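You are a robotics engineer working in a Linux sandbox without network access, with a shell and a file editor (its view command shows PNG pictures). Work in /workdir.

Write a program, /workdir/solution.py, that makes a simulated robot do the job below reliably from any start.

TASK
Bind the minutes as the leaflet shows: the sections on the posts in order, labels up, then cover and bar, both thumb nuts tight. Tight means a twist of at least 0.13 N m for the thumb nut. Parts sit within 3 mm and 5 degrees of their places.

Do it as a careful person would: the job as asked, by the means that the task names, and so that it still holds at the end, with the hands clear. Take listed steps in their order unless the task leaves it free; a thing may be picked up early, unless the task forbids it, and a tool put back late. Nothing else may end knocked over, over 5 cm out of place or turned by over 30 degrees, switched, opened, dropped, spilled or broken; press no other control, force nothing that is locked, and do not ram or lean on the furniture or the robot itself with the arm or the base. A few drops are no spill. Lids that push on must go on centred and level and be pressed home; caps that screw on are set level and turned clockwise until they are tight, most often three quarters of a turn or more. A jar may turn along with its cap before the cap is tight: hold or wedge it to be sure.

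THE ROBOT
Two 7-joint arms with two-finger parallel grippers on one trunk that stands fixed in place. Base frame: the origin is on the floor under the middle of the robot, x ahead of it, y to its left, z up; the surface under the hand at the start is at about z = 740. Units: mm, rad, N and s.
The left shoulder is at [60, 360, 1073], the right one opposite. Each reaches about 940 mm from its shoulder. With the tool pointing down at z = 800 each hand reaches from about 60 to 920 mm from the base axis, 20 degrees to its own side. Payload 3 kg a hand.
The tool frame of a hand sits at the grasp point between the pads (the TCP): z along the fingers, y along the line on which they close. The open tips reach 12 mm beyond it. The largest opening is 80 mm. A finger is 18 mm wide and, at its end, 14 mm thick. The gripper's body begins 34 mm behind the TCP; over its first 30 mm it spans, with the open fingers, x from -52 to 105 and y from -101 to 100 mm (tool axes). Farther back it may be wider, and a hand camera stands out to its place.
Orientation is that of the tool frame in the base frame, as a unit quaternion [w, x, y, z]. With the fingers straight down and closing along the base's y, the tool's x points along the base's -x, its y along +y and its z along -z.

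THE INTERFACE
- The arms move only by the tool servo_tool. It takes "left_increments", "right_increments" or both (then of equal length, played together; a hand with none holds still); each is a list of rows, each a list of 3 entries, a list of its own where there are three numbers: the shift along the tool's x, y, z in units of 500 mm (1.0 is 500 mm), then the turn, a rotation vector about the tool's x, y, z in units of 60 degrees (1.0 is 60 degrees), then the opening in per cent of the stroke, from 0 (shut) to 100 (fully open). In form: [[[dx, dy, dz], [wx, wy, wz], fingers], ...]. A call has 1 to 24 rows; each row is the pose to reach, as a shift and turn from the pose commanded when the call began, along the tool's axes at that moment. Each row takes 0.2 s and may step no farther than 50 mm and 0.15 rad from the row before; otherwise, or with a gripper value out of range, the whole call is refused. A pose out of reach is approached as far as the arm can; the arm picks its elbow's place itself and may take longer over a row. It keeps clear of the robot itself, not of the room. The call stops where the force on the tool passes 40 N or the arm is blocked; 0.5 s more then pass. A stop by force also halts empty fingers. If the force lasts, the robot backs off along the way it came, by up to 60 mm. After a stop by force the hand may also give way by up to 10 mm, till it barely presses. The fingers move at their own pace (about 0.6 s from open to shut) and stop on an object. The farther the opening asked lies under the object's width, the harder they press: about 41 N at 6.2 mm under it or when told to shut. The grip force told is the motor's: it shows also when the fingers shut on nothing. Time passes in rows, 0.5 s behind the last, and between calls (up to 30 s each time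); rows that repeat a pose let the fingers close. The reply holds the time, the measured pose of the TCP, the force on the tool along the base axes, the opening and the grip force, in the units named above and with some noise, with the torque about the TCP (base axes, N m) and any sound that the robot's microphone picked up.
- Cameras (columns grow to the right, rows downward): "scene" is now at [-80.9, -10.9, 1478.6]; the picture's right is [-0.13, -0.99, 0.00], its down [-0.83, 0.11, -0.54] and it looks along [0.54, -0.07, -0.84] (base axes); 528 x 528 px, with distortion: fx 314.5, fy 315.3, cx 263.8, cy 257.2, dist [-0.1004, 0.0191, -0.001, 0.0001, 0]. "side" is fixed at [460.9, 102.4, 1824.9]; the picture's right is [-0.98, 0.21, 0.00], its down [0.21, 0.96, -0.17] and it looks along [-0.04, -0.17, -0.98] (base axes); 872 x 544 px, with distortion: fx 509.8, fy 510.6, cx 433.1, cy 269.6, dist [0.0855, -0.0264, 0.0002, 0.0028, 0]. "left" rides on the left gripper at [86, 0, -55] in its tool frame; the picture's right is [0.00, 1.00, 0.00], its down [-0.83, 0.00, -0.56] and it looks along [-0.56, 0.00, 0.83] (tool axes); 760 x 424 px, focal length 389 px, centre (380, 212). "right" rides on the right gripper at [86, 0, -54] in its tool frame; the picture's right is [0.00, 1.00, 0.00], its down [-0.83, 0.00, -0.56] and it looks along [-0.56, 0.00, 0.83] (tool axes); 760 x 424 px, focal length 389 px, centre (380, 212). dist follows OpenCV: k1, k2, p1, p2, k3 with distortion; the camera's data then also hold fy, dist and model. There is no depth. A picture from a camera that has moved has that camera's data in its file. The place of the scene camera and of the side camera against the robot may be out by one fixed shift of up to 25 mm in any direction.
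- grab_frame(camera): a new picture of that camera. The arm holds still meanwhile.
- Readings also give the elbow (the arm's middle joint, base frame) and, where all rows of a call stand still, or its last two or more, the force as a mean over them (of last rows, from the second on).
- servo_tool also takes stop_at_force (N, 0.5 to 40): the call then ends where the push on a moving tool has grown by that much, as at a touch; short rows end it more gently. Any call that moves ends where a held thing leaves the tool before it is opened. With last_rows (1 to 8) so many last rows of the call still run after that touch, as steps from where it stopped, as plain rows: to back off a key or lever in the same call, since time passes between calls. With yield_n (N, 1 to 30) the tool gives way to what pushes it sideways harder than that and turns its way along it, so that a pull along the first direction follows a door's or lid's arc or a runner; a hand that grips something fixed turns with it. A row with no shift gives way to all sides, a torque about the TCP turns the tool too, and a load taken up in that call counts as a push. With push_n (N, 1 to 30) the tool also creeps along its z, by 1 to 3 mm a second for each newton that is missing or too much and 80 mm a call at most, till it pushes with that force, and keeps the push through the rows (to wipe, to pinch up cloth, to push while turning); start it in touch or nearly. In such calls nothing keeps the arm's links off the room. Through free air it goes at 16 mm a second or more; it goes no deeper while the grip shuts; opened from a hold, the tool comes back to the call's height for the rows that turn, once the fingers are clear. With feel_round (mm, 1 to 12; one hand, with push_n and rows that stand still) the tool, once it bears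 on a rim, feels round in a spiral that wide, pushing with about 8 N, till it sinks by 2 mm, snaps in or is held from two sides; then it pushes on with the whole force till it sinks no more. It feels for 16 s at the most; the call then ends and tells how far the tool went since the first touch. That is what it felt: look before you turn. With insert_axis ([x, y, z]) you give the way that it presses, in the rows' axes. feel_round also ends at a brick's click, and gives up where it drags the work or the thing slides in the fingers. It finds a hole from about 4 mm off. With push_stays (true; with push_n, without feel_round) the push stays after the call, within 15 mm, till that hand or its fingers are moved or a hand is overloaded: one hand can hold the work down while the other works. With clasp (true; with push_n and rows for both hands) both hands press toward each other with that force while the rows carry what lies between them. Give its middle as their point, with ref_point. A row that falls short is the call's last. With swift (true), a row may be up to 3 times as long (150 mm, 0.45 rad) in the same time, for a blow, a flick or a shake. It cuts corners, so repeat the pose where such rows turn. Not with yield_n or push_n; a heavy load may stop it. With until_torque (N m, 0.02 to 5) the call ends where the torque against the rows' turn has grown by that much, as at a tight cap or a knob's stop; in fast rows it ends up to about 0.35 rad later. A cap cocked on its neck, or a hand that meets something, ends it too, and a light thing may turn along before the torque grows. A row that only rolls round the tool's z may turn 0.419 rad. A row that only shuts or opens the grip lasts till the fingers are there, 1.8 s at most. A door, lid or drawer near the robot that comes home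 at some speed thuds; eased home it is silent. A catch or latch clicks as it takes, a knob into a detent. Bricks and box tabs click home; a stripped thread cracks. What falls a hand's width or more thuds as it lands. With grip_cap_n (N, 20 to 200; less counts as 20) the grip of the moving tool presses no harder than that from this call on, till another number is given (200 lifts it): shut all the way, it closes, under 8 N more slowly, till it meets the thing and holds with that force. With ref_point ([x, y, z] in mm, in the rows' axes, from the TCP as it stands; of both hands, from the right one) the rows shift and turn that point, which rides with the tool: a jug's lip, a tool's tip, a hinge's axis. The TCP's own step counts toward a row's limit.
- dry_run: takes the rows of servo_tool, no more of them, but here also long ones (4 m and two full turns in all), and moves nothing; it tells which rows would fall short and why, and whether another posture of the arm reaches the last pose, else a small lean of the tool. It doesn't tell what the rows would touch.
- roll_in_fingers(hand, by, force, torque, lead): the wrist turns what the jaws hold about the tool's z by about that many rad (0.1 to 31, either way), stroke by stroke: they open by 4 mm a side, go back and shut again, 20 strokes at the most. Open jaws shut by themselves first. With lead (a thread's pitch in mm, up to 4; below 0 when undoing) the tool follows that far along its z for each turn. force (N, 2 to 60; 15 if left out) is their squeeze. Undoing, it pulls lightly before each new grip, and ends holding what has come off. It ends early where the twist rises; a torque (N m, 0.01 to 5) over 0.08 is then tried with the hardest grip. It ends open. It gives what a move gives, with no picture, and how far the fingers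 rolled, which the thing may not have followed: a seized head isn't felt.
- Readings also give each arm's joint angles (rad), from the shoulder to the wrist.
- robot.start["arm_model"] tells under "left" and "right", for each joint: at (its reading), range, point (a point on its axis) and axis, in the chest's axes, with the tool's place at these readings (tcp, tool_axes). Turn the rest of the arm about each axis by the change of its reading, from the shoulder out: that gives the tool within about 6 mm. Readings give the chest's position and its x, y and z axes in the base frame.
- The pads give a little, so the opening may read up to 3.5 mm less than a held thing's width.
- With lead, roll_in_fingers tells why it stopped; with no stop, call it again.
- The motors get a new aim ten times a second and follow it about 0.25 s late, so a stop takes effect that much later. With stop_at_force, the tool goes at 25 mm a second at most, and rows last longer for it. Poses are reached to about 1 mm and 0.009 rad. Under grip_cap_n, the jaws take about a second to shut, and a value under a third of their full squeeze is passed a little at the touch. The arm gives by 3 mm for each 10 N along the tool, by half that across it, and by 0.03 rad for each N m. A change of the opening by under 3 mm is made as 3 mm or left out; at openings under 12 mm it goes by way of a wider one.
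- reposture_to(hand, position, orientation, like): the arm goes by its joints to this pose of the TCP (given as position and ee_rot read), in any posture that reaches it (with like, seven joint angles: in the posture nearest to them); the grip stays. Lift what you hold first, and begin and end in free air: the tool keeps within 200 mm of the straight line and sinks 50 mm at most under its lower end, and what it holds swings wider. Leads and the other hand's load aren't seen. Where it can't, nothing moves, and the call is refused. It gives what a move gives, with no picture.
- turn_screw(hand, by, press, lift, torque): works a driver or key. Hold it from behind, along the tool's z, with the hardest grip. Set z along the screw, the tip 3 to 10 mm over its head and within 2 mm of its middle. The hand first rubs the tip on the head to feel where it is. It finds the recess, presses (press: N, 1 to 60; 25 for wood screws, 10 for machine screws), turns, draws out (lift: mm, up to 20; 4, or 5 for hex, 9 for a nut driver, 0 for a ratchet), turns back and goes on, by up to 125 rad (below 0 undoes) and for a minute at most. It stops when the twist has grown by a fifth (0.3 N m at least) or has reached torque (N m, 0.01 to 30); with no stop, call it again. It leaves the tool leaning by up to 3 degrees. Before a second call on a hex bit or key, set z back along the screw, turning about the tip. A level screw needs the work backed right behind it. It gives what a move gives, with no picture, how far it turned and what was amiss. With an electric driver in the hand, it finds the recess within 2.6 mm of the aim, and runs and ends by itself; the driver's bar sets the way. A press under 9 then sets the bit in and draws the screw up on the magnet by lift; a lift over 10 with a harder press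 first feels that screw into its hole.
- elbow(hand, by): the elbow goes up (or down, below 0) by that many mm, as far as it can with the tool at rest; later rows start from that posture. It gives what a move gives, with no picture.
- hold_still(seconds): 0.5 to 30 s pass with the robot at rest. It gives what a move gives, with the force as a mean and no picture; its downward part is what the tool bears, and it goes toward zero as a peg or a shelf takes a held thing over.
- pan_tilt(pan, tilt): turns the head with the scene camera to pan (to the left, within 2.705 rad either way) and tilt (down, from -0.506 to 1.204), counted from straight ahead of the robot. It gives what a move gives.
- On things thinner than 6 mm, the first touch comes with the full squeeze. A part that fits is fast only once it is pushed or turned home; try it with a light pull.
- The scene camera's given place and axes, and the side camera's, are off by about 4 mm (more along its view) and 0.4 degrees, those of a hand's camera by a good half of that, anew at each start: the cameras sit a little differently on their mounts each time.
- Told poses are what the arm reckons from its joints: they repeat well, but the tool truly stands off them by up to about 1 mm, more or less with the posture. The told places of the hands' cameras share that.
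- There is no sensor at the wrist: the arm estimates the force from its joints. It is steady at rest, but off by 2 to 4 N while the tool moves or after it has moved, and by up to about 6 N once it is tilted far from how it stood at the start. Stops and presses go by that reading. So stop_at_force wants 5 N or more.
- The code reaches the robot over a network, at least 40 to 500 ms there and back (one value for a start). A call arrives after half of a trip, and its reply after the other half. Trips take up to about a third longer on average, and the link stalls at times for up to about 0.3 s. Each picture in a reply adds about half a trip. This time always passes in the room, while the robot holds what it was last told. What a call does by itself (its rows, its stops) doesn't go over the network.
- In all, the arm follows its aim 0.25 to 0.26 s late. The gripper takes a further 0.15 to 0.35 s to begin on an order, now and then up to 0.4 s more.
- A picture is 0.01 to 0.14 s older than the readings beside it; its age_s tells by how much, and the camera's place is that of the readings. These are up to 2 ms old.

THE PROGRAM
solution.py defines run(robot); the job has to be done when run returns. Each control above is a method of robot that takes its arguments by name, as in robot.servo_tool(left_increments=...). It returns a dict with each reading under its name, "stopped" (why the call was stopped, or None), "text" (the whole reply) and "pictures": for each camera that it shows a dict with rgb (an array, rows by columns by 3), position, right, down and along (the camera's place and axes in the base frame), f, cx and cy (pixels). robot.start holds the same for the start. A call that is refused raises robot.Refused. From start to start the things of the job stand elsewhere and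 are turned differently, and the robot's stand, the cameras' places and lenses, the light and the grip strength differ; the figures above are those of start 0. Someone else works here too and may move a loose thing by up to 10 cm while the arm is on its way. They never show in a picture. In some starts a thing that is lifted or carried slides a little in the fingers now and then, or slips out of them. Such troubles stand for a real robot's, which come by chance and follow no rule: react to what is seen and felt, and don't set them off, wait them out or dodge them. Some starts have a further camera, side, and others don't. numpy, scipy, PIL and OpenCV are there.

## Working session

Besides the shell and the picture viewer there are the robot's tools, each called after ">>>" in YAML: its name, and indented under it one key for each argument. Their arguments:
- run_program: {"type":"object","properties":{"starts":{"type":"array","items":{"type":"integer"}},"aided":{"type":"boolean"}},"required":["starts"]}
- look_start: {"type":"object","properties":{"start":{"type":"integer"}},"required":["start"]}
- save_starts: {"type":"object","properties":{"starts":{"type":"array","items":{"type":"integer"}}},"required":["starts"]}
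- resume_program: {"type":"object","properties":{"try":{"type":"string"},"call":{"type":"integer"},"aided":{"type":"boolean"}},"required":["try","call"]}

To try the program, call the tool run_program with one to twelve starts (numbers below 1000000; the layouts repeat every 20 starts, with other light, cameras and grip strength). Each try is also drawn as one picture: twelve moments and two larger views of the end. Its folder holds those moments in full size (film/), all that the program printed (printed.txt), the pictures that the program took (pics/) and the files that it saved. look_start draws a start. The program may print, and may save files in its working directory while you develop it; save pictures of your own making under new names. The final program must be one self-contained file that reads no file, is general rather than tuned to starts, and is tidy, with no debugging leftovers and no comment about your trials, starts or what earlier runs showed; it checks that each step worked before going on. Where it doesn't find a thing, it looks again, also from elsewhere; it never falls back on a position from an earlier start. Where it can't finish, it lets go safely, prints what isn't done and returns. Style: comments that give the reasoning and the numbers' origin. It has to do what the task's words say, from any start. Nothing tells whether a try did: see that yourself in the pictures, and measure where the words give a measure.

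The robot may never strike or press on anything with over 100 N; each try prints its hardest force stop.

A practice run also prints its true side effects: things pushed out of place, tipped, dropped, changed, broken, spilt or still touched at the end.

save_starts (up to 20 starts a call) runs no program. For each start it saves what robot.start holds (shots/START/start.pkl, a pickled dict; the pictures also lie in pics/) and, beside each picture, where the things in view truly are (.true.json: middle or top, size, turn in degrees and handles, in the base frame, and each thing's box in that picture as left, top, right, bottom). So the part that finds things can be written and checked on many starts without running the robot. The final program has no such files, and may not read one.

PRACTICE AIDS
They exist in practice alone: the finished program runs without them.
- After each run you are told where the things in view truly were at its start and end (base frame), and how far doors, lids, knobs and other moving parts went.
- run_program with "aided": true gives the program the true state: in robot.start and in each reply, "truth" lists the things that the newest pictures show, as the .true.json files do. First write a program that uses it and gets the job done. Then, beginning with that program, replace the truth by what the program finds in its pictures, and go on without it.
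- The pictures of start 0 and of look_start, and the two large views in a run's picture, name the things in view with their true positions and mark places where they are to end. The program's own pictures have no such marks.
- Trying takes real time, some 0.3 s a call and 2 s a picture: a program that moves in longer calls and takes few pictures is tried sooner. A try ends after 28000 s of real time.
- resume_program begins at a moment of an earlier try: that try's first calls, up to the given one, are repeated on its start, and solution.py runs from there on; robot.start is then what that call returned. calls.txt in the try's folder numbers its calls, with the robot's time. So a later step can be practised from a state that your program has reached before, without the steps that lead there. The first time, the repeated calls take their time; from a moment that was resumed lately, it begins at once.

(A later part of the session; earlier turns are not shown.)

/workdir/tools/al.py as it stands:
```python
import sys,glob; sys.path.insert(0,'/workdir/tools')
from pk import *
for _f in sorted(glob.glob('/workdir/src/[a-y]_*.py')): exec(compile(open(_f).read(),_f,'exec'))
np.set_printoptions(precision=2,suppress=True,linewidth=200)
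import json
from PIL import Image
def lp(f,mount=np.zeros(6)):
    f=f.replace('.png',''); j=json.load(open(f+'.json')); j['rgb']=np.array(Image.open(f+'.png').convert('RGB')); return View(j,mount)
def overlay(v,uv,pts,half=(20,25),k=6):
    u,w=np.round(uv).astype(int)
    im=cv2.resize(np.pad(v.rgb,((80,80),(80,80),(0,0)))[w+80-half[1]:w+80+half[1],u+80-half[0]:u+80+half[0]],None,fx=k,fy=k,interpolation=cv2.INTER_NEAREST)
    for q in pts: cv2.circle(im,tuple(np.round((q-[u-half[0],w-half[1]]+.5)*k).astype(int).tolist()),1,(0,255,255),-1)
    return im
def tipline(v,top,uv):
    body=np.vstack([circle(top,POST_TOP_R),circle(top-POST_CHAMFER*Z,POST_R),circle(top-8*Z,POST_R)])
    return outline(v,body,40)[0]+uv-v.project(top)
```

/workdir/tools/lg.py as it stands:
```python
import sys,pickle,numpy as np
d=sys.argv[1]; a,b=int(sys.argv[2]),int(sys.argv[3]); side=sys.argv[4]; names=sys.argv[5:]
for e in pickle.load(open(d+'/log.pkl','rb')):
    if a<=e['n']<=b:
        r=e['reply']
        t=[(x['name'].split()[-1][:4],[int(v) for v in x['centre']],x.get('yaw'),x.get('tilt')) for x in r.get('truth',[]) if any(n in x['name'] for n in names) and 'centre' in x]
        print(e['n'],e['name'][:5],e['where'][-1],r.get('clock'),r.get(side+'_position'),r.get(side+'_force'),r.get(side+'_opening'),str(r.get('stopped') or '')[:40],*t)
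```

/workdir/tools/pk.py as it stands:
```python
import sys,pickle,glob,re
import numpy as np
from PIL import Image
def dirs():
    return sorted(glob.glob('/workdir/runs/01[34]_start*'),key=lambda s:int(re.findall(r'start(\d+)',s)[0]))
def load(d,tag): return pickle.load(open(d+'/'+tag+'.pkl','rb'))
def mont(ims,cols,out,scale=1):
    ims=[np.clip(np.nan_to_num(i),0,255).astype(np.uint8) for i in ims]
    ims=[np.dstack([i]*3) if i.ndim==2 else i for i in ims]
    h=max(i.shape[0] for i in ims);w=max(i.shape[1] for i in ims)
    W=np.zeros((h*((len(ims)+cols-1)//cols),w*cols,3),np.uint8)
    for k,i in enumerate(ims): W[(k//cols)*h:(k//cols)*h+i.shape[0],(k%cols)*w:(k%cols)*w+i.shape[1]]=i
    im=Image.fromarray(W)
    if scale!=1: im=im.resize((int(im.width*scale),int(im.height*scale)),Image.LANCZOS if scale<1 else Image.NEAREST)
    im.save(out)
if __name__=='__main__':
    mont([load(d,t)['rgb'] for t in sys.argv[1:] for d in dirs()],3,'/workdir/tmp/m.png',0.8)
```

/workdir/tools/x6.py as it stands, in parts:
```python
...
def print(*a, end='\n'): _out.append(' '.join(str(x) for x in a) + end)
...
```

```bash
cd /workdir; for s in 5 6 7 8 9 10 11 12 13 14; do echo "=== $s"; grep -E "^(calib|touch)" runs/026_start$s/out.txt | cut -c1-110; done; for s in 5 6 14; do echo "=== $s"; tail -n 34 runs/026_start$s/out.txt | head -n 27| cut -c1-130; done
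```

```text
=== 5
calibration [ -1.6    2.12   4.42   0.     0.     0.   572.84 131.91 800.07   0.35] 1.8
touch 799.0 [-0.14  0.09  2.94] [-1.   0.   6.4]
calibration [ -1.6    1.71   5.22   0.     0.     0.   572.84 131.89 799.02   0.34] 2.1
=== 6
calibration [  0.64   0.58   2.56   0.    -0.    -0.   472.79 -17.72 798.69   0.06] 1.9
touch 798.9 [-0.09 -0.28  4.21] [-2.4  2.4  8.5]
calibration [  0.64   0.66   2.4    0.    -0.    -0.   472.79 -17.71 798.9    0.06] 1.9
=== 7
calibration [  1.46   0.04  -0.98   0.     0.     0.   623.14  32.65 799.64   0.03] 1.2
touch 798.8 [ 0.26 -0.55  3.16] [0.2 2.2 4.7]
calibration [  1.45  -0.27  -0.35   0.     0.     0.   623.14  32.63 798.81   0.01] 1.2
=== 8
calibration [ -1.76  -0.4    1.11   0.    -0.     0.   622.11  82.31 799.17   0.25] 1.3
touch 798.1 [0.39 0.5  2.93] [-2.6  2.4  6.2]
calibration [ -1.77  -0.81   1.91   0.    -0.     0.   622.1   82.29 798.11   0.24] 1.3
=== 9
calibration [ -1.32  -0.85  -1.69  -0.     0.     0.   622.52  32.63 797.49   0.09] 1.7
touch 798.4 [0.38 0.07 4.91] [-2.7  3.5 10.2]
calibration [ -1.31  -0.51  -2.37  -0.     0.    -0.   622.52  32.64 798.38   0.1 ] 1.8
=== 10
calibration [  0.22   1.73  -2.52   0.    -0.    -0.   423.03 181.75 797.52   0.11] 1.0
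touch 798.3 [ 0.67 -0.05  4.78] [-4.5  2.2 15. ]
calibration [  0.23   2.01  -3.1    0.    -0.    -0.   423.03 181.76 798.28   0.13] 1.2
=== 11
calibration [  0.24   0.76  -0.29  -0.    -0.    -0.   473.2  181.16 798.46   0.03] 1.2
touch 798.8 [-0.6  -0.16  4.34] [-1.5  2.2 12.4]
calibration [  0.25   0.89  -0.55  -0.    -0.    -0.   473.2  181.16 798.79   0.03] 1.2
=== 12
calibration [ -2.07   0.66   2.69   0.    -0.    -0.   473.45  31.58 799.88   0.08] 1.1
touch 799.0 [-0.25  0.22  3.12] [-1.5  1.5  8.6]
calibration [ -2.08   0.33   3.35   0.    -0.    -0.   473.45  31.57 799.01   0.07] 1.3
=== 13
calibration [  0.03   3.27  -6.56  -0.03  -0.     0.   524.42  81.82 809.66  -0.99] 36.2
=== 14
calibration [  3.45   1.61  -1.03   0.    -0.    -0.   523.12  82.69 798.47   0.04] 1.4
touch 799.0 [ 0.48 -0.19  4.53] [-3.5  2.7 10.9]
calibration [  3.46   1.81  -1.43   0.    -0.    -0.   523.12  82.69 798.99   0.05] 1.4
=== 5
--- red
edge [-0. -3.  0.] 0.74
grip 4.9 [-0.9 -1.7  0.6]
holes [-3.6 -3.2 16.5] [-3.6 -1.2 -0.5] 0.64 0.63 [-0.3 -2.9 -0.3]
holes [-0.1  1.2  3.7] [-0.1  0.2 -0.3] -0.13 0.57 [-0.7 -0.5  0.5]
holes [-0.3 -0.6 -3. ] [-0.3  1.2 -0.1] -0.02 0.59 [1.  2.4 1.5]
posts [-0.1  0.1  0.1] 0.11 0.75
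--- navy
edge [-0.   0.5  0. ] 0.68
grip 2.9 [-0.8 -3.1  1.5]
holes [-4.  -3.1 16.4] [-4.  -1.1 -0.6] 0.47 0.61 [-0.2 -2.8  0.3]
holes [-0.8  0.7  3.8] [-0.8 -0.3 -0.2] 0.12 0.59 [-1.8 -2.6  0.9]
holes [ 0.5 -0.4 -2.7] [0.6 1.4 0.2] 0.03 0.62 [-0.9 -0.5  2.7]
posts [-0.1  0.1  0.2] -0.09 0.79
posts [-1.3  0.8  0.3] 0.29 0.82
pair [-0.3 -0.2  0. ] 79.8 [0.74, 0.8]
pair [-0.5 -0.4  0. ] 79.8 [0.51, 0.63]
bar grip 19.4 [0.28 0.   4.78]
bar down None [ 0.22  0.05 -4.6 ] [-0.3 -1.4  0.8]
posts [0.  1.  0.3] 1.61 0.55
tip [-0.32  0.43  0.  ] 0.64
grips [ -4. 228. -36.] [(36.5, 0, 0), (32.8, -15, 0)]
nut grip 22.6 [0.22 0.   2.78] 23.0
!! 263 set_nut stopped in row 8 (left hand): the force on the tool changed by as much as was asked; the c []
nut down [ 0.52 -0.17 -1.8 ] [-0.1 -2.1 -0.3]
FAILED at call 263 'DONE')
    ~~~~~~^^
=== 6
holes [-0.  -2.7 16.4] [-0.1 -0.7 -0.6] -0.09 0.57 [-1.2 -0.2 -1.7]
holes [-0.4  1.4  4.2] [-0.4  0.4  0.2] -0.03 0.55 [-1.4 -0.4 -1.9]
holes [ 0.1 -0.3 -2.3] [0.1 1.5 0.6] -0.08 0.65 [-0.6  2.6 -0.9]
posts [ 0.1 -0.   1.1] -0.87 0.61
--- yellow
edge [ 0.  -0.5  0. ] 0.77
grip 4.8 [-1.  -1.1 -0.4]
holes [-0.9 -1.9 16.1] [-0.9  0.1 -0.9] 0.19 0.55 [-1.7 -1.2 -0.9]
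holes [-0.1  0.8  4.1] [-0.2 -0.2  0.1] 0.15 0.65 [-1.2  0.4 -1.7]
holes [ 0.   0.6 -1.8] [0.1 2.4 1.1] 0.31 0.72 [-1.   3.5 -1. ]
HOOK FAILED
posts [ 0.5 -1.1  0.5] -0.21 0.66
holes [-1.5 -1.6 16.5] [-1.5  0.5 -0.5] 0.35 0.59 [-1.8 -0.1 -1. ]
holes [0.5 1.1 4.6] [0.5 0.  0.6] -0.13 0.66 [-1.3  0.6 -0.5]
holes [-0.   0.3 -1.7] [0.  2.1 1.2] -0.0 0.71 [-0.2  3.5  0.4]
HOOK FAILED
posts [ 0.3 -1.2  0.7] -0.58 0.65
holes [-1.6 -1.9 16.3] [-1.6  0.2 -0.7] 0.33 0.57 [-0.5 -0.9 -1.4]
holes [1.5 1.3 4.2] [1.5 0.2 0.2] -0.33 0.66 [-1.1 -0.2 -2.3]
holes [-1.   1.2  4.8] [-1.   0.3  0.8] 0.26 0.65 [-0.6 -0.3 -1.3]
holes [-0.   1.   3.6] [-0.  -0.  -0.4] 0.25 0.68 [-1.1  0.2 -1.1]
holes [-0.2  0.2 -2.3] [-0.1  2.   0.6] 0.51 0.71 [-0.9  2.4 -0.3]
HOOK FAILED
posts [ 0.  -1.5  0.2] 0.75 0.65
FAILED at call 186 01, in run
    job.do(); print('DONE')
    ~~~~~~^^
=== 14
edge [ 0. -2.  0.] 0.79
grip 4.9 [-0.1  0.2  0.7]
holes [-2.1 -1.  16.2] [-2.1  1.  -0.8] 0.2 0.48 [-1.1 -3.1 -1.5]
holes [-0.3  0.6  3.8] [-0.3 -0.4 -0.2] 0.15 0.48 [-2.3 -1.8 -0.4]
holes [ 0.3 -0.5 -3. ] [ 0.3  1.3 -0.1] 0.02 0.57 [ 0.2  0.7 -1.3]
posts [0.1 0.4 0.4] -0.35 0.53
--- green
edge [ 0.  -1.5  0. ] 0.79
grip 4.9 [0.2 0.  0.9]
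holes [-3.3 -1.2 15.8] [-3.3  0.9 -1.2] 0.42 0.57 [-1.5 -4.4 -1.4]
holes [0.4 0.7 4. ] [ 0.4 -0.3  0. ] -0.22 0.51 [-0.1 -1.5 -1.4]
holes [ 0.1 -0.2 -1.9] [0.1 1.6 1. ] -0.57 0.56 [ 0.   0.4 -0.8]
HOOK FAILED
posts [ 0.2 -1.   0.1] -0.26 0.55
holes [-2.6 -2.9 14. ] [-2.6 -0.8 -3. ] 0.01 0.55 [ 0.3 -3.9 -1.8]
holes [-0.3  1.4  3.8] [-0.3  0.4 -0.2] 0.04 0.54 [-0.7 -3.1 -2.5]
holes [-0.  -0.7 -1.8] [-0.   1.1  1.1] 0.16 0.5 [-0.5 -2.5 -1.1]
HOOK FAILED
posts [-0.1 -0.2  0. ] 0.22 0.58
holes [-3.2 -1.8 14.9] [-3.2  0.2 -2.1] -0.03 0.57 [-0.5 -3.6 -1.5]
holes [-0.2  0.2  3.4] [-0.2 -0.8 -0.6] 0.26 0.53 [-0.1 -1.1 -1.3]
holes [ 0.4 -0.2 -2.1] [0.5 1.6 0.8] 0.19 0.54 [-0.3 -1.1 -2.3]
HOOK FAILED
posts [-0.   0.   0.1] 0.01 0.58
FAILED at call 149 001, in run
    job.do(); print('DONE')
    ~~~~~~^^
```

```bash
cd /workdir; python tools/lg.py runs/026_start10 74 81 right purple | cut -c1-200; python tools/lg.py runs/026_start11 98 104 right green| cut -c1-200;  python tools/lg.py runs/026_start12 87 93 right blue| cut -c1-200; python tools/lg.py runs/026_start9 18 48 left nut | cut -c1-200; grep '!!' runs/026_start{7,8,9,10,11,12}/out.txt
```

```text
74 servo hook 121.4 [420.7, 159.0, 890.9] [1.4, -1.1, -0.2] 0.0  ('sect', [415, -152, 912], 74.0, 180)
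75 grab_ see_holes None None None None  ('sect', [415, -152, 912], 74.0, 180)
76 servo hook 123.3 [449.1, 175.6, 900.0] [-0.9, -1.4, -0.2] 0.0  ('sect', [415, -152, 912], 74.0, 180)
77 grab_ see_holes None None None None  ('sect', [415, -152, 912], 74.0, 180)
78 servo bind 124.8 [448.8, 175.2, 944.5] [0.5, 1.0, -0.9] 0.0  ('sect', [415, -152, 912], 74.0, 180)
79 servo bind 125.8 [448.2, 126.2, 985.0] [2.1, 0.0, -0.8] 0.0  ('sect', [415, -152, 912], 74.0, 180)
80 servo look_from 127.3 [448.2, 124.8, 984.9] [1.8, -0.8, -0.8] 0.0  ('sect', [415, -152, 912], 74.0, 180)
81 grab_ look_from None None None None  ('sect', [415, -152, 912], 74.0, 180)
98 servo pick_sheet 172.4 [485.9, -68.2, 1075.0] [1.9, -0.3, 2.0] 79.9  ('sect', [458, -157, 829], 52.0, 90)
99 servo look_from 174.1 [486.2, -160.6, 1065.6] [2.2, 0.2, 2.1] 79.9  ('sect', [458, -157, 829], 52.0, 90)
100 grab_ look_from None None None None  ('sect', [458, -157, 829], 52.0, 90)
101 servo pick_sheet 176.7 [441.9, -160.5, 933.7] [0.7, -0.9, 2.2] 21.4  ('sect', [458, -157, 829], 52.0, 90)
102 servo pick_sheet 178.1 [442.0, -160.5, 889.2] [2.1, -0.9, 0.5] 21.4  ('sect', [458, -157, 829], 52.0, 90)
103 servo pick_sheet 179.9 [442.1, -159.5, 889.3] [1.6, 0.9, 1.2] 5.0  ('sect', [458, -159, 830], -90.0, 89)
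104 servo pick_sheet 181.3 [441.8, -160.7, 972.5] [2.4, -1.0, 0.8] 0.0 stopped in row 4 (right hand): the held  ('sect', [455, -157, 829], 67.0, 90)
87 servo pick_sheet 170.0 [467.3, -219.5, 1075.1] [-1.2, 0.1, 1.7] 79.7  ('sect', [458, -190, 829], 52.0, 90)
88 servo look_from 171.8 [482.5, -188.7, 1066.4] [-2.5, -0.8, 0.0] 79.7  ('sect', [458, -190, 829], 52.0, 90)
89 grab_ look_from None None None None  ('sect', [458, -190, 829], 52.0, 90)
90 servo pick_sheet 174.9 [469.0, -189.5, 934.9] [-1.2, -0.3, 0.5] 22.0  ('sect', [458, -190, 829], 52.0, 90)
91 servo pick_sheet 176.6 [469.7, -190.1, 889.7] [-0.3, -1.1, 1.0] 22.0  ('sect', [458, -190, 829], 52.0, 90)
92 servo pick_sheet 178.7 [469.6, -189.7, 890.0] [-0.1, -1.3, 1.1] 4.9  ('sect', [458, -190, 829], 90.0, 90)
93 servo pick_sheet 180.2 [468.7, -190.0, 980.1] [-1.2, -0.1, 0.9] 0.0 stopped in row 4 (right hand): the held  ('sect', [459, -190, 829], -90.0, 90)
18 servo look_from 34.0 [592.6, 183.3, 1092.1] [-2.5, 0.5, -1.3] 80.1  ('nut', [713, 313, 756], 110.0, 0) ('nut', [698, 95, 756], -106.0, 0)
19 grab_ look_from None None None None  ('nut', [713, 313, 756], 110.0, 0) ('nut', [698, 95, 756], -106.0, 0)
20 servo look_from 35.4 [592.5, 182.9, 1092.6] [-2.5, 0.3, -0.5] 80.1  ('nut', [713, 313, 756], 110.0, 0) ('nut', [698, 95, 756], -106.0, 0)
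21 grab_ look_from None None None None  ('nut', [713, 313, 756], 110.0, 0) ('nut', [698, 95, 756], -106.0, 0)
22 dry_r reaches None None None None  ('nut', [713, 313, 756], 110.0, 0) ('nut', [698, 95, 756], -106.0, 0)
23 servo look_close 39.9 [697.4, 76.9, 812.3] [-0.5, -0.5, 1.8] 40.0  ('nut', [713, 313, 756], 110.0, 0) ('nut', [698, 95, 756], -106.0, 0)
24 grab_ look_close None None None None  ('nut', [713, 313, 756], 110.0, 0) ('nut', [698, 95, 756], -106.0, 0)
25 servo pick_nut 41.2 [697.3, 95.8, 782.5] [-1.8, 0.3, 1.0] 40.0  ('nut', [713, 313, 756], 110.0, 0) ('nut', [698, 95, 756], -106.0, 0)
26 servo pick_nut 43.2 [697.3, 95.5, 764.9] [0.3, -0.1, 0.3] 40.0  ('nut', [713, 313, 756], 110.0, 0) ('nut', [698, 95, 756], -106.0, 0)
27 servo pick_nut 45.1 [697.3, 95.5, 765.0] [0.6, 0.7, 0.8] 22.7  ('nut', [713, 313, 756], 110.0, 0) ('nut', [698, 95, 756], -105.0, 0)
28 servo pick_nut 47.0 [698.0, 96.2, 840.6] [0.9, 0.8, 0.7] 0.0 stopped in row 6 (left hand): the held t ('nut', [713, 313, 756], 110.0, 0) ('nut', [701, 95, 756], -106.0, 0)
29 servo pick_nut 48.7 [698.1, 96.1, 840.7] [0.9, 0.7, 0.7] 80.1  ('nut', [713, 313, 756], 110.0, 0) ('nut', [701, 95, 756], -106.0, 0)
30 servo look_from 53.5 [591.8, 182.8, 1092.2] [-2.6, -0.8, -0.6] 80.1  ('nut', [713, 313, 756], 110.0, 0) ('nut', [701, 95, 756], -106.0, 0)
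31 grab_ look_from None None None None  ('nut', [713, 313, 756], 110.0, 0) ('nut', [701, 95, 756], -106.0, 0)
32 dry_r reaches None None None None  ('nut', [713, 313, 756], 110.0, 0) ('nut', [701, 95, 756], -106.0, 0)
33 servo look_close 57.1 [732.5, 314.6, 811.9] [-1.1, 0.2, 2.0] 40.0  ('nut', [713, 313, 756], 110.0, 0) ('nut', [701, 95, 756], -106.0, 0)
34 grab_ look_close None None None None  ('nut', [713, 313, 756], 110.0, 0) ('nut', [701, 95, 756], -106.0, 0)
35 servo pick_nut 58.3 [712.7, 313.1, 783.0] [-1.3, 1.2, 0.2] 40.0  ('nut', [713, 313, 756], 110.0, 0) ('nut', [701, 95, 756], -106.0, 0)
36 servo pick_nut 60.2 [712.4, 313.0, 764.9] [-0.8, -1.8, 2.4] 40.0  ('nut', [713, 313, 756], 110.0, 0) ('nut', [701, 95, 756], -106.0, 0)
37 servo pick_nut 62.1 [712.4, 313.0, 764.9] [-0.5, -1.7, 2.1] 22.9  ('nut', [713, 313, 756], 110.0, 0) ('nut', [701, 95, 756], -106.0, 0)
38 servo pick_nut 64.0 [712.3, 313.0, 840.6] [-0.5, -0.4, -0.4] 22.9  ('nut', [713, 312, 832], 110.0, 0) ('nut', [701, 95, 756], -106.0, 0)
39 servo clear_nuts 65.4 [618.1, 262.2, 834.7] [-1.0, 1.7, 1.3] 0.0 stopped in row 4 (left hand): the held t ('nut', [664, 284, 756], 104.0, 0) ('nut', [701, 95, 756], -106.0, 0)
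40 servo clear_nuts 66.6 [616.8, 261.3, 775.5] [-1.5, -1.4, 1.6] 0.0  ('nut', [664, 284, 756], 104.0, 0) ('nut', [701, 95, 756], -106.0, 0)
41 servo clear_nuts 68.1 [616.9, 261.2, 764.8] [-0.2, -0.2, 1.3] 0.0  ('nut', [664, 284, 756], 104.0, 0) ('nut', [701, 95, 756], -106.0, 0)
42 servo clear_nuts 69.9 [616.9, 261.3, 764.8] [-0.6, 0.0, 1.6] 40.0  ('nut', [664, 284, 756], 104.0, 0) ('nut', [701, 95, 756], -106.0, 0)
43 servo clear_nuts 71.0 [617.0, 261.7, 804.9] [-1.3, -0.4, 1.5] 40.0  ('nut', [664, 284, 756], 104.0, 0) ('nut', [701, 95, 756], -106.0, 0)
44 dry_r reaches None None None None  ('nut', [664, 284, 756], 104.0, 0) ('nut', [701, 95, 756], -106.0, 0)
45 servo look_close 74.0 [732.2, 88.0, 805.5] [-1.8, -0.5, -0.3] 40.0  ('nut', [664, 284, 756], 104.0, 0) ('nut', [701, 95, 756], -106.0, 0)
46 grab_ look_close None None None None  ('nut', [664, 284, 756], 104.0, 0) ('nut', [701, 95, 756], -106.0, 0)
47 servo pick_nut 75.2 [700.5, 95.1, 782.9] [-1.1, 0.1, 0.8] 40.0  ('nut', [664, 284, 756], 104.0, 0) ('nut', [701, 95, 756], -106.0, 0)
48 servo pick_nut 77.2 [701.4, 95.2, 765.2] [-1.9, -0.5, 0.3] 40.0  ('nut', [664, 284, 756], 104.0, 0) ('nut', [701, 95, 756], -106.0, 0)
runs/026_start9/out.txt:!! 28 pick_nut stopped in row 6 (left hand): the held thing left the tool; the commanded pose is now the  []
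runs/026_start9/out.txt:!! 39 clear_nuts stopped in row 4 (left hand): the held thing left the tool; the commanded pose is now the  []
runs/026_start9/out.txt:!! 52 clear_nuts stopped in row 4 (left hand): the force on the tool changed by as much as was asked; the c []
runs/026_start10/out.txt:!! 30 clear_nuts stopped in row 4 (left hand): the force on the tool changed by as much as was asked; the c []
runs/026_start10/out.txt:!! 72 hook stopped in row 3 (right hand): the held thing left the tool; the commanded pose is now the []
runs/026_start11/out.txt:!! 104 pick_sheet stopped in row 4 (right hand): the held thing left the tool; the commanded pose is now the []
runs/026_start12/out.txt:!! 93 pick_sheet stopped in row 4 (right hand): the held thing left the tool; the commanded pose is now the []
```

```bash
cd /workdir; python tools/lg.py runs/026_start10 66 74 right purple | cut -c1-200; python - <<'E'
import pickle
for s,n in ((10,72),(11,104),(9,28),(9,39)):
    L=pickle.load(open(f'runs/026_start{s}/log.pkl','rb'))
    t=L[n-1]['reply']['text'].split('\n'); print(s,[l for l in t if not l.startswith(('left_','right_','chest','head'))])
for s in (0,3,4,5,6,7,9,10,11,12,14):
    import glob
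    f=glob.glob(f'runs/02[46]_start{s}/log.pkl')
    if f:
        L=pickle.load(open(f[0],'rb'))
        print(s,[max(e['reply'].get(k+'_grasp_force',0) for e in L) for k in ('left','right')], round(L[-1]['reply'].get('clock',0) or 0))
E
ls runs/026_start10/film
```

```text
66 servo look_from 108.4 [433.9, -229.8, 1066.4] [0.9, -0.7, 1.7] 79.8  ('sect', [408, -235, 829], 47.0, 90)
67 grab_ look_from None None None None  ('sect', [408, -235, 829], 47.0, 90)
68 servo pick_sheet 111.0 [405.5, -234.0, 933.8] [0.5, -1.6, 1.5] 22.0  ('sect', [408, -235, 829], 47.0, 90)
69 servo pick_sheet 112.3 [406.4, -234.0, 889.5] [-1.0, 0.3, 0.0] 22.0  ('sect', [408, -235, 829], 47.0, 90)
70 servo pick_sheet 114.1 [406.4, -234.1, 889.5] [-0.9, -0.3, 0.1] 4.9  ('sect', [408, -234, 830], 90.0, 90)
71 servo pick_sheet 116.2 [406.4, -234.5, 1074.6] [-0.8, 0.5, -1.5] 4.9  ('sect', [408, -234, 1015], 44.0, 90)
72 servo hook 117.2 [410.2, -137.2, 1074.7] [1.2, -0.3, 0.1] 0.0 stopped in row 3 (right hand): the held  ('sect', [415, -150, 913], 74.0, 174)
73 servo hook 119.4 [420.5, 126.4, 919.8] [-0.6, -1.1, 0.1] 0.0  ('sect', [415, -152, 912], 74.0, 180)
74 servo hook 121.4 [420.7, 159.0, 890.9] [1.4, -1.1, -0.2] 0.0  ('sect', [415, -152, 912], 74.0, 180)
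10 ['clock: 117.2', "right joints allow a turn about the tool's z of: [2.269, -5.061]", 'stopped in row 3 (right hand): the held thing left the tool; the commanded pose is now the measured one']
11 ['clock: 181.3', "right joints allow a turn about the tool's z of: [1.571, -4.189]", 'stopped in row 4 (right hand): the held thing left the tool; the commanded pose is now the measured one']
9 ['clock: 47.0', "left joints allow a turn about the tool's z of: [2.967, -3.665]", 'stopped in row 6 (left hand): the held thing left the tool; the commanded pose is now the measured one']
9 ['clock: 65.4', "left joints allow a turn about the tool's z of: [4.538, -2.618]", 'stopped in row 4 (left hand): the held thing left the tool; the commanded pose is now the measured one']
3 [28.8, 28.5] 1027
4 [31.7, 31.6] 1367
5 [23.6, 23.5] 548
6 [20.4, 20.7] 0
7 [36.6, 0.2] 67
9 [25.2, 0.1] 109
10 [21.3, 21.4] 0
11 [0.2, 40.5] 181
12 [21.1, 21.7] 180
14 [24.4, 24.7] 0
00_0s.png
01_13s.png
02_30s.png
03_37s.png
04_49s.png
05_60s.png
06_72s.png
07_84s.png
08_97s.png
09_103s.png
10_117s.png
11_129s.png
```

View /workdir/runs/026_start10/film.png

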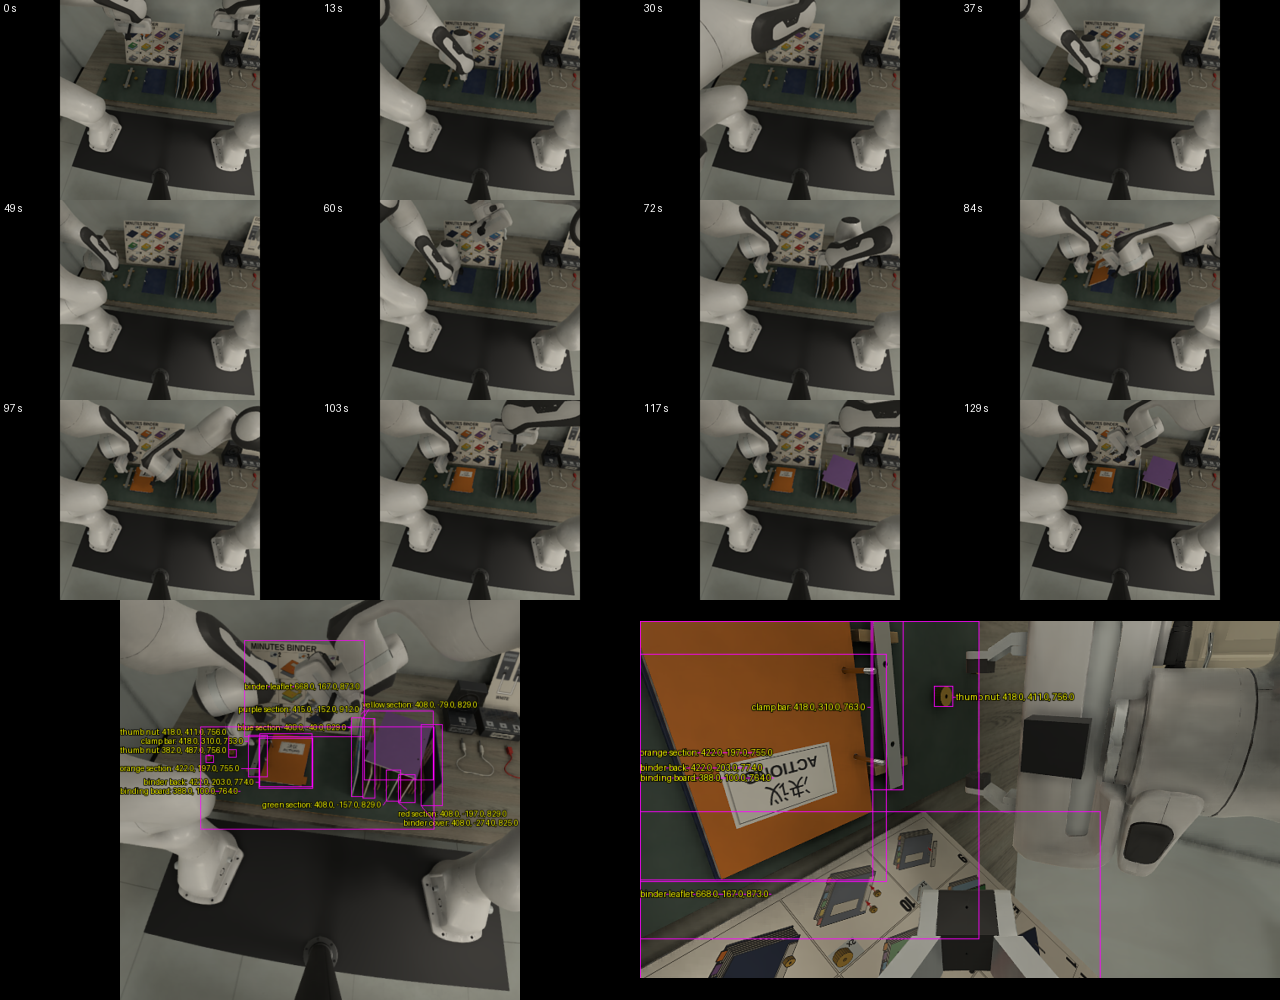

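```bash
cd /workdir; cat >> tools/al.py <<'E'
import pickle,os
def logof(d): return pickle.load(open(d+'/log.pkl','rb'))
def grabs(d):
    """(log entry, png file) for each grab_frame; matched by camera position order"""
    L=[e for e in logof(d) if e['name']=='grab_frame']
    fs=sorted((f for f in glob.glob(d+'/pics/*.png') if not os.path.basename(f).startswith('000')),key=lambda f:int(os.path.basename(f).split('_')[0]))
    assert len(L)==len(fs),(len(L),len(fs))
    return list(zip(L,fs))
def truth(e,name): return [t for t in e['reply'].get('truth',[]) if name in t['name']]
E
cat > tools/t13.py <<'E'
import sys; sys.path.insert(0,'tools')
from al import *
ims=[]
for d in ('runs/026_start6','runs/026_start14'):
    G=grabs(d)
    for (e,f),(e2,f2) in zip(G,G[1:]):
        if e['where'][-1]=='see_holes' and e2['where'][-1]!='see_holes':
            v=lp(f); ims.append(cv2.resize(v.rgb[150:260,260:500],None,fx=2,fy=2,interpolation=cv2.INTER_CUBIC)*1.3)
mont(ims,3,'tmp/m.png')
E
python tools/t13.py
```

```text
(no output)
```

View /workdir/tmp/m.png

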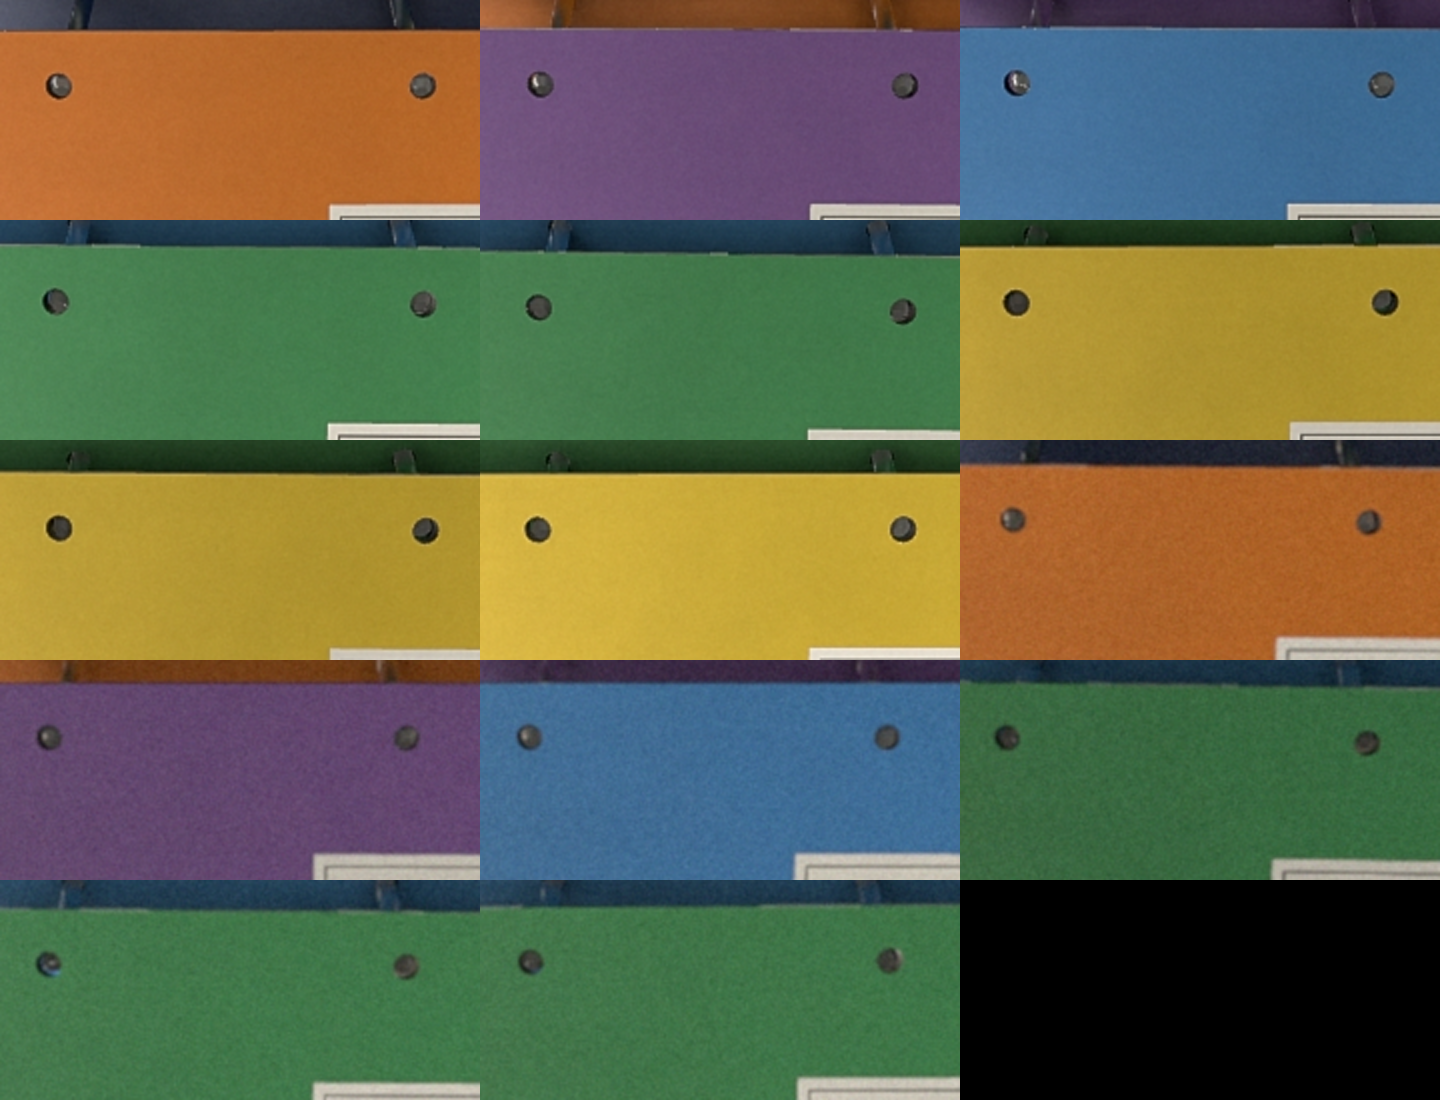

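```bash
cd /workdir; ls; wc -l src/*.py tools/*.py; cat mk.sh; cat src/a_core.py
```

```text
__pycache__
mk.sh
pics
runs
shots
solution.py
src
start0
tmp
tools
  204 src/a_core.py
   52 src/b_see.py
  187 src/c_find.py
  521 src/d_job.py
   25 tools/al.py
   14 tools/crop.py
   30 tools/dev.py
   16 tools/e1.py
   20 tools/e2.py
   19 tools/e3.py
   20 tools/e4.py
   28 tools/e5.py
   17 tools/eh.py
    7 tools/lg.py
   51 tools/lib0.py
   13 tools/mont.py
   17 tools/pk.py
   12 tools/summ.py
   13 tools/t1.py
   13 tools/t10.py
    4 tools/t11.py
    6 tools/t12.py
    9 tools/t13.py
   11 tools/t2.py
   29 tools/t3.py
    7 tools/t4.py
   23 tools/t5.py
   17 tools/t6.py
   20 tools/t7.py
   13 tools/t8.py
   13 tools/t9.py
    5 tools/x1.py
   27 tools/x2.py
   20 tools/x3.py
   21 tools/x4.py
    5 tools/x5.py
   13 tools/x6.py
 1522 total
#!/bin/sh
# usage: mk.sh [experiment]; without one, the final program
cd /workdir
if [ -n "$1" ]; then cat src/[a-y]_*.py tools/dev.py tools/$1.py > solution.py; else cat src/[a-z]_*.py > solution.py; fi
python -m py_compile solution.py
import cv2
import numpy as np
from scipy import ndimage
from scipy.optimize import least_squares, linear_sum_assignment
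from scipy.spatial.transform import Rotation

X, Y, Z = np.eye(3)
DOWN = np.diag([-1.0, 1.0, -1.0])   # fingers down, closing along y, camera toward the robot

# Sizes of the kit in mm, as measured from pictures. Heights count from the board's top.
BOARD_Z = 749.0                     # the table's 740 and a 9 mm board; refined from the post tips
PLATE = (216.0, 152.0)              # back and cover: along the spine, across it
PLATE_T, SECTION_T = 3.0, 5.0
SECTION_LENGTH, SECTION_HEIGHT = 210.0, 150.0
HOLE_TO_EDGE = 138.0                # from the line of the holes to the far edge, in all sheets
POST_TO_SPINE, POST_GAP, POST_H = 14.0, 80.0, 50.0
POST_R, POST_TOP_R, POST_CHAMFER = 2.5, 1.6, 1.4
HOLE_R = 2.8
BAR, BAR_T, BAR_TOP = (180.0, 20.0), 4.0, 16.0
NUT_R, NUT_H, NUT_HOLE_R = 12.0, 14.0, 2.5
SLOT_PITCH, TAB_WIDTH = 39.0, 35.0
LEAFLET_NORMAL = np.array([-0.82, 0.0, 0.57])   # it leans back by 35 degrees
SECTIONS = 6
PAIR = np.array([[-POST_GAP / 2, 0, 0], [POST_GAP / 2, 0, 0]])   # two posts or holes, from their middle


class Trouble(Exception):
    """A step failed in a way that the program cannot mend."""


# ---------------------------------------------------------------- geometry

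def rot(axis, degrees):
    return Rotation.from_rotvec(np.radians(degrees) * np.asarray(axis, float)).as_matrix()


def unit(v):
    return np.asarray(v, float) / np.linalg.norm(v)


def angle_between(R0, R1):
    return float(np.linalg.norm(Rotation.from_matrix(R0.T @ R1).as_rotvec()))


class Frame:
    """A level frame: an origin and a turn about the vertical, in degrees."""

    def __init__(self, origin, yaw=0.0):
        self.origin, self.yaw = np.array(origin, float), float(yaw)
        self.R = rot(Z, yaw)

    def at(self, x, y=0.0, z=0.0):
        return self.origin + self.R @ np.array([x, y, z], float)

    def points(self, local):
        return self.origin + np.asarray(local, float) @ self.R.T

    def local(self, p):
        return (np.asarray(p, float) - self.origin) @ self.R


# ---------------------------------------------------------------- pictures

def tint(rgb):
    """Log of red and of blue over green: a colour apart from its brightness."""
    rgb = np.log(np.asarray(rgb, np.float32) + 4.0)
    return rgb[..., ::2] - rgb[..., 1:2]


class View:
    """One picture with its camera. `mount` corrects the told place (3 mm, 3 rad, camera axes)."""

    def __init__(self, picture, mount=np.zeros(6)):
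        self.picture = picture
        self.rgb = np.asarray(picture["rgb"], np.float32)
        self.smooth = cv2.GaussianBlur(self.rgb, (0, 0), 0.6)
        self.red, self.blue = np.moveaxis(tint(self.smooth), -1, 0)
        self.light = self.smooth.mean(-1)
        self.f = np.array([picture["f"], picture.get("fy", picture["f"])], float)
        self.c = np.array([picture["cx"], picture["cy"]], float) - 0.5   # pixel centres
        self.told_axes = np.array([picture[k] for k in ("right", "down", "along")], float).T
        self.told_position = np.array(picture["position"], float)
        self.set_mount(mount)

    def set_mount(self, mount):
        self.position = self.told_position + self.told_axes @ mount[:3]
        self.axes = self.told_axes @ Rotation.from_rotvec(mount[3:]).as_matrix()

    def project(self, points):
        q = (np.asarray(points, float) - self.position) @ self.axes
        return q[..., :2] / np.maximum(q[..., 2:], 1e-3) * self.f + self.c

    def ray(self, pixels):
        q = (np.asarray(pixels, float) - self.c) / self.f
        return np.concatenate([q, np.ones(q.shape[:-1] + (1,))], -1) @ self.axes.T

    def on_plane(self, pixels, point, normal=Z):
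        d = self.ray(pixels)
        return self.position + d * ((point - self.position) @ normal / (d @ normal))[..., None]

    def sample(self, points, image=None):
        """Colours at 3D points (an array of rows by columns); NaN outside the picture."""
        uv = self.project(points).astype(np.float32)
        return cv2.remap(self.rgb if image is None else image, uv[..., 0], uv[..., 1],
                         cv2.INTER_LINEAR, borderValue=(np.nan,) * 4)


# ---------------------------------------------------------------- arms

CAMERA_AT = np.array([86.0, 0.0, -55.0])                    # in the tool frame
CAMERA_AXES = rot(Y, -34.2) @ rot(Z, 90)                    # right, down, along in the tool frame


def camera_pose(eye, target, right):
    """The tool pose that puts the hand camera at `eye`, looking at `target`."""
    along = unit(np.asarray(target, float) - eye)
    right = unit(right - along * (right @ along))
    R = np.array([right, np.cross(along, right), along]).T @ CAMERA_AXES.T
    return eye - R @ CAMERA_AT, R


class Arm:
    """One arm. Rows count from the commanded pose, so that pose is tracked beside the measured one."""

    def __init__(self, robot, side):
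        self.robot, self.side = robot, side
        self.mount = np.zeros(6)
        self.read(robot.start)
        self.sync()
        self.asked = float(np.clip(self.opening, 0, 80))

    def read(self, reply):
        w, x, y, z = reply[self.side + "_ee_rot"]
        self.R_now = Rotation.from_quat([x, y, z, w]).as_matrix()
        self.p_now = np.array(reply[self.side + "_position"], float)
        self.force = np.array(reply[self.side + "_force"], float)
        self.opening = float(reply[self.side + "_opening"])
        self.reply = reply
        return reply

    def sync(self):
        self.p, self.R = self.p_now.copy(), self.R_now.copy()

    def rows(self, poses, openings):
        return [[(self.R.T @ (p - self.p) / 500).tolist(),
                 (Rotation.from_matrix(self.R.T @ R).as_rotvec() / (np.pi / 3)).tolist(),
                 opening / 0.8] for (p, R), opening in zip(poses, openings)]

    def play(self, poses, openings=None, **options):
        """Runs poses as rows; returns why it stopped, or None."""
        openings = [self.asked] * len(poses) if openings is None else list(openings)
        for i in range(0, len(poses), 24):
            part = poses[i:i + 24]
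            rows = self.rows(part, openings[i:i + 24])
            self.read(self.robot.servo_tool(**{self.side + "_increments": rows}, **options))
            self.p, self.R = np.array(part[-1][0], float), part[-1][1]
            self.asked = float(openings[i:i + 24][-1])
            # The arm gives by 3 mm for 10 N; what is beyond that, it could not reach.
            short = (np.linalg.norm(self.p_now - self.p) > 3 + 0.3 * np.linalg.norm(self.force)
                     or angle_between(self.R_now, self.R) > 0.08)
            if self.reply["stopped"] or short:
                self.sync()
                return self.reply["stopped"] or "fell short"
        return None

    def steps(self, way, step, turn):
        poses, (p0, R0) = [], (self.p, self.R)
        for p, R in way:
            w = Rotation.from_matrix(R0.T @ R).as_rotvec()
            n = max(1, int(np.ceil(max(np.linalg.norm(p - p0) / step, np.linalg.norm(w) / turn))))
            poses += [(p0 + (p - p0) * k / n, R0 @ Rotation.from_rotvec(w * k / n).as_matrix())
                      for k in range(1, n + 1)]
            p0, R0 = p, R
        return poses

    def follow(self, way, step=40.0, turn=0.13, settle=0, **options):
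        """Straight lines through (position, orientation) pairs; `settle` repeats the last row."""
        poses = self.steps(way, step, turn)
        return self.play(poses + poses[-1:] * settle, **options)

    def go(self, p, R=None, **options):
        return self.follow([(np.array(p, float), self.R if R is None else R)], **options)

    def travel(self, p, R, height, **options):
        """Up to `height` if it is lower, over, and down to the pose. It has to get there."""
        top = max(height, p[2])
        way = [(np.r_[self.p[:2], top], self.R)] if self.p[2] < top - 1 else []
        stopped = self.follow(way + [(np.r_[p[:2], top], R), (np.array(p, float), R)], **options)
        if stopped and self.go(p, R, step=20.0):
            raise Trouble(f"the {self.side} hand did not get to {np.round(p)}: {stopped}")

    def reaches(self, p, R):
        reply = self.robot.dry_run(**{self.side + "_increments": self.rows([(p, R)], [self.asked])})
        return "short" not in reply["text"]

    def lift(self, by, **options):
        return self.go(self.p + by * Z, **options)

    def fingers(self, opening, rows=2, **options):
        return self.play([(self.p, self.R)] * rows, [opening] * rows, **options)

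    def look(self):
        reply = self.robot.grab_frame(camera=self.side)
        return View(reply["pictures"][self.side], self.mount)
```

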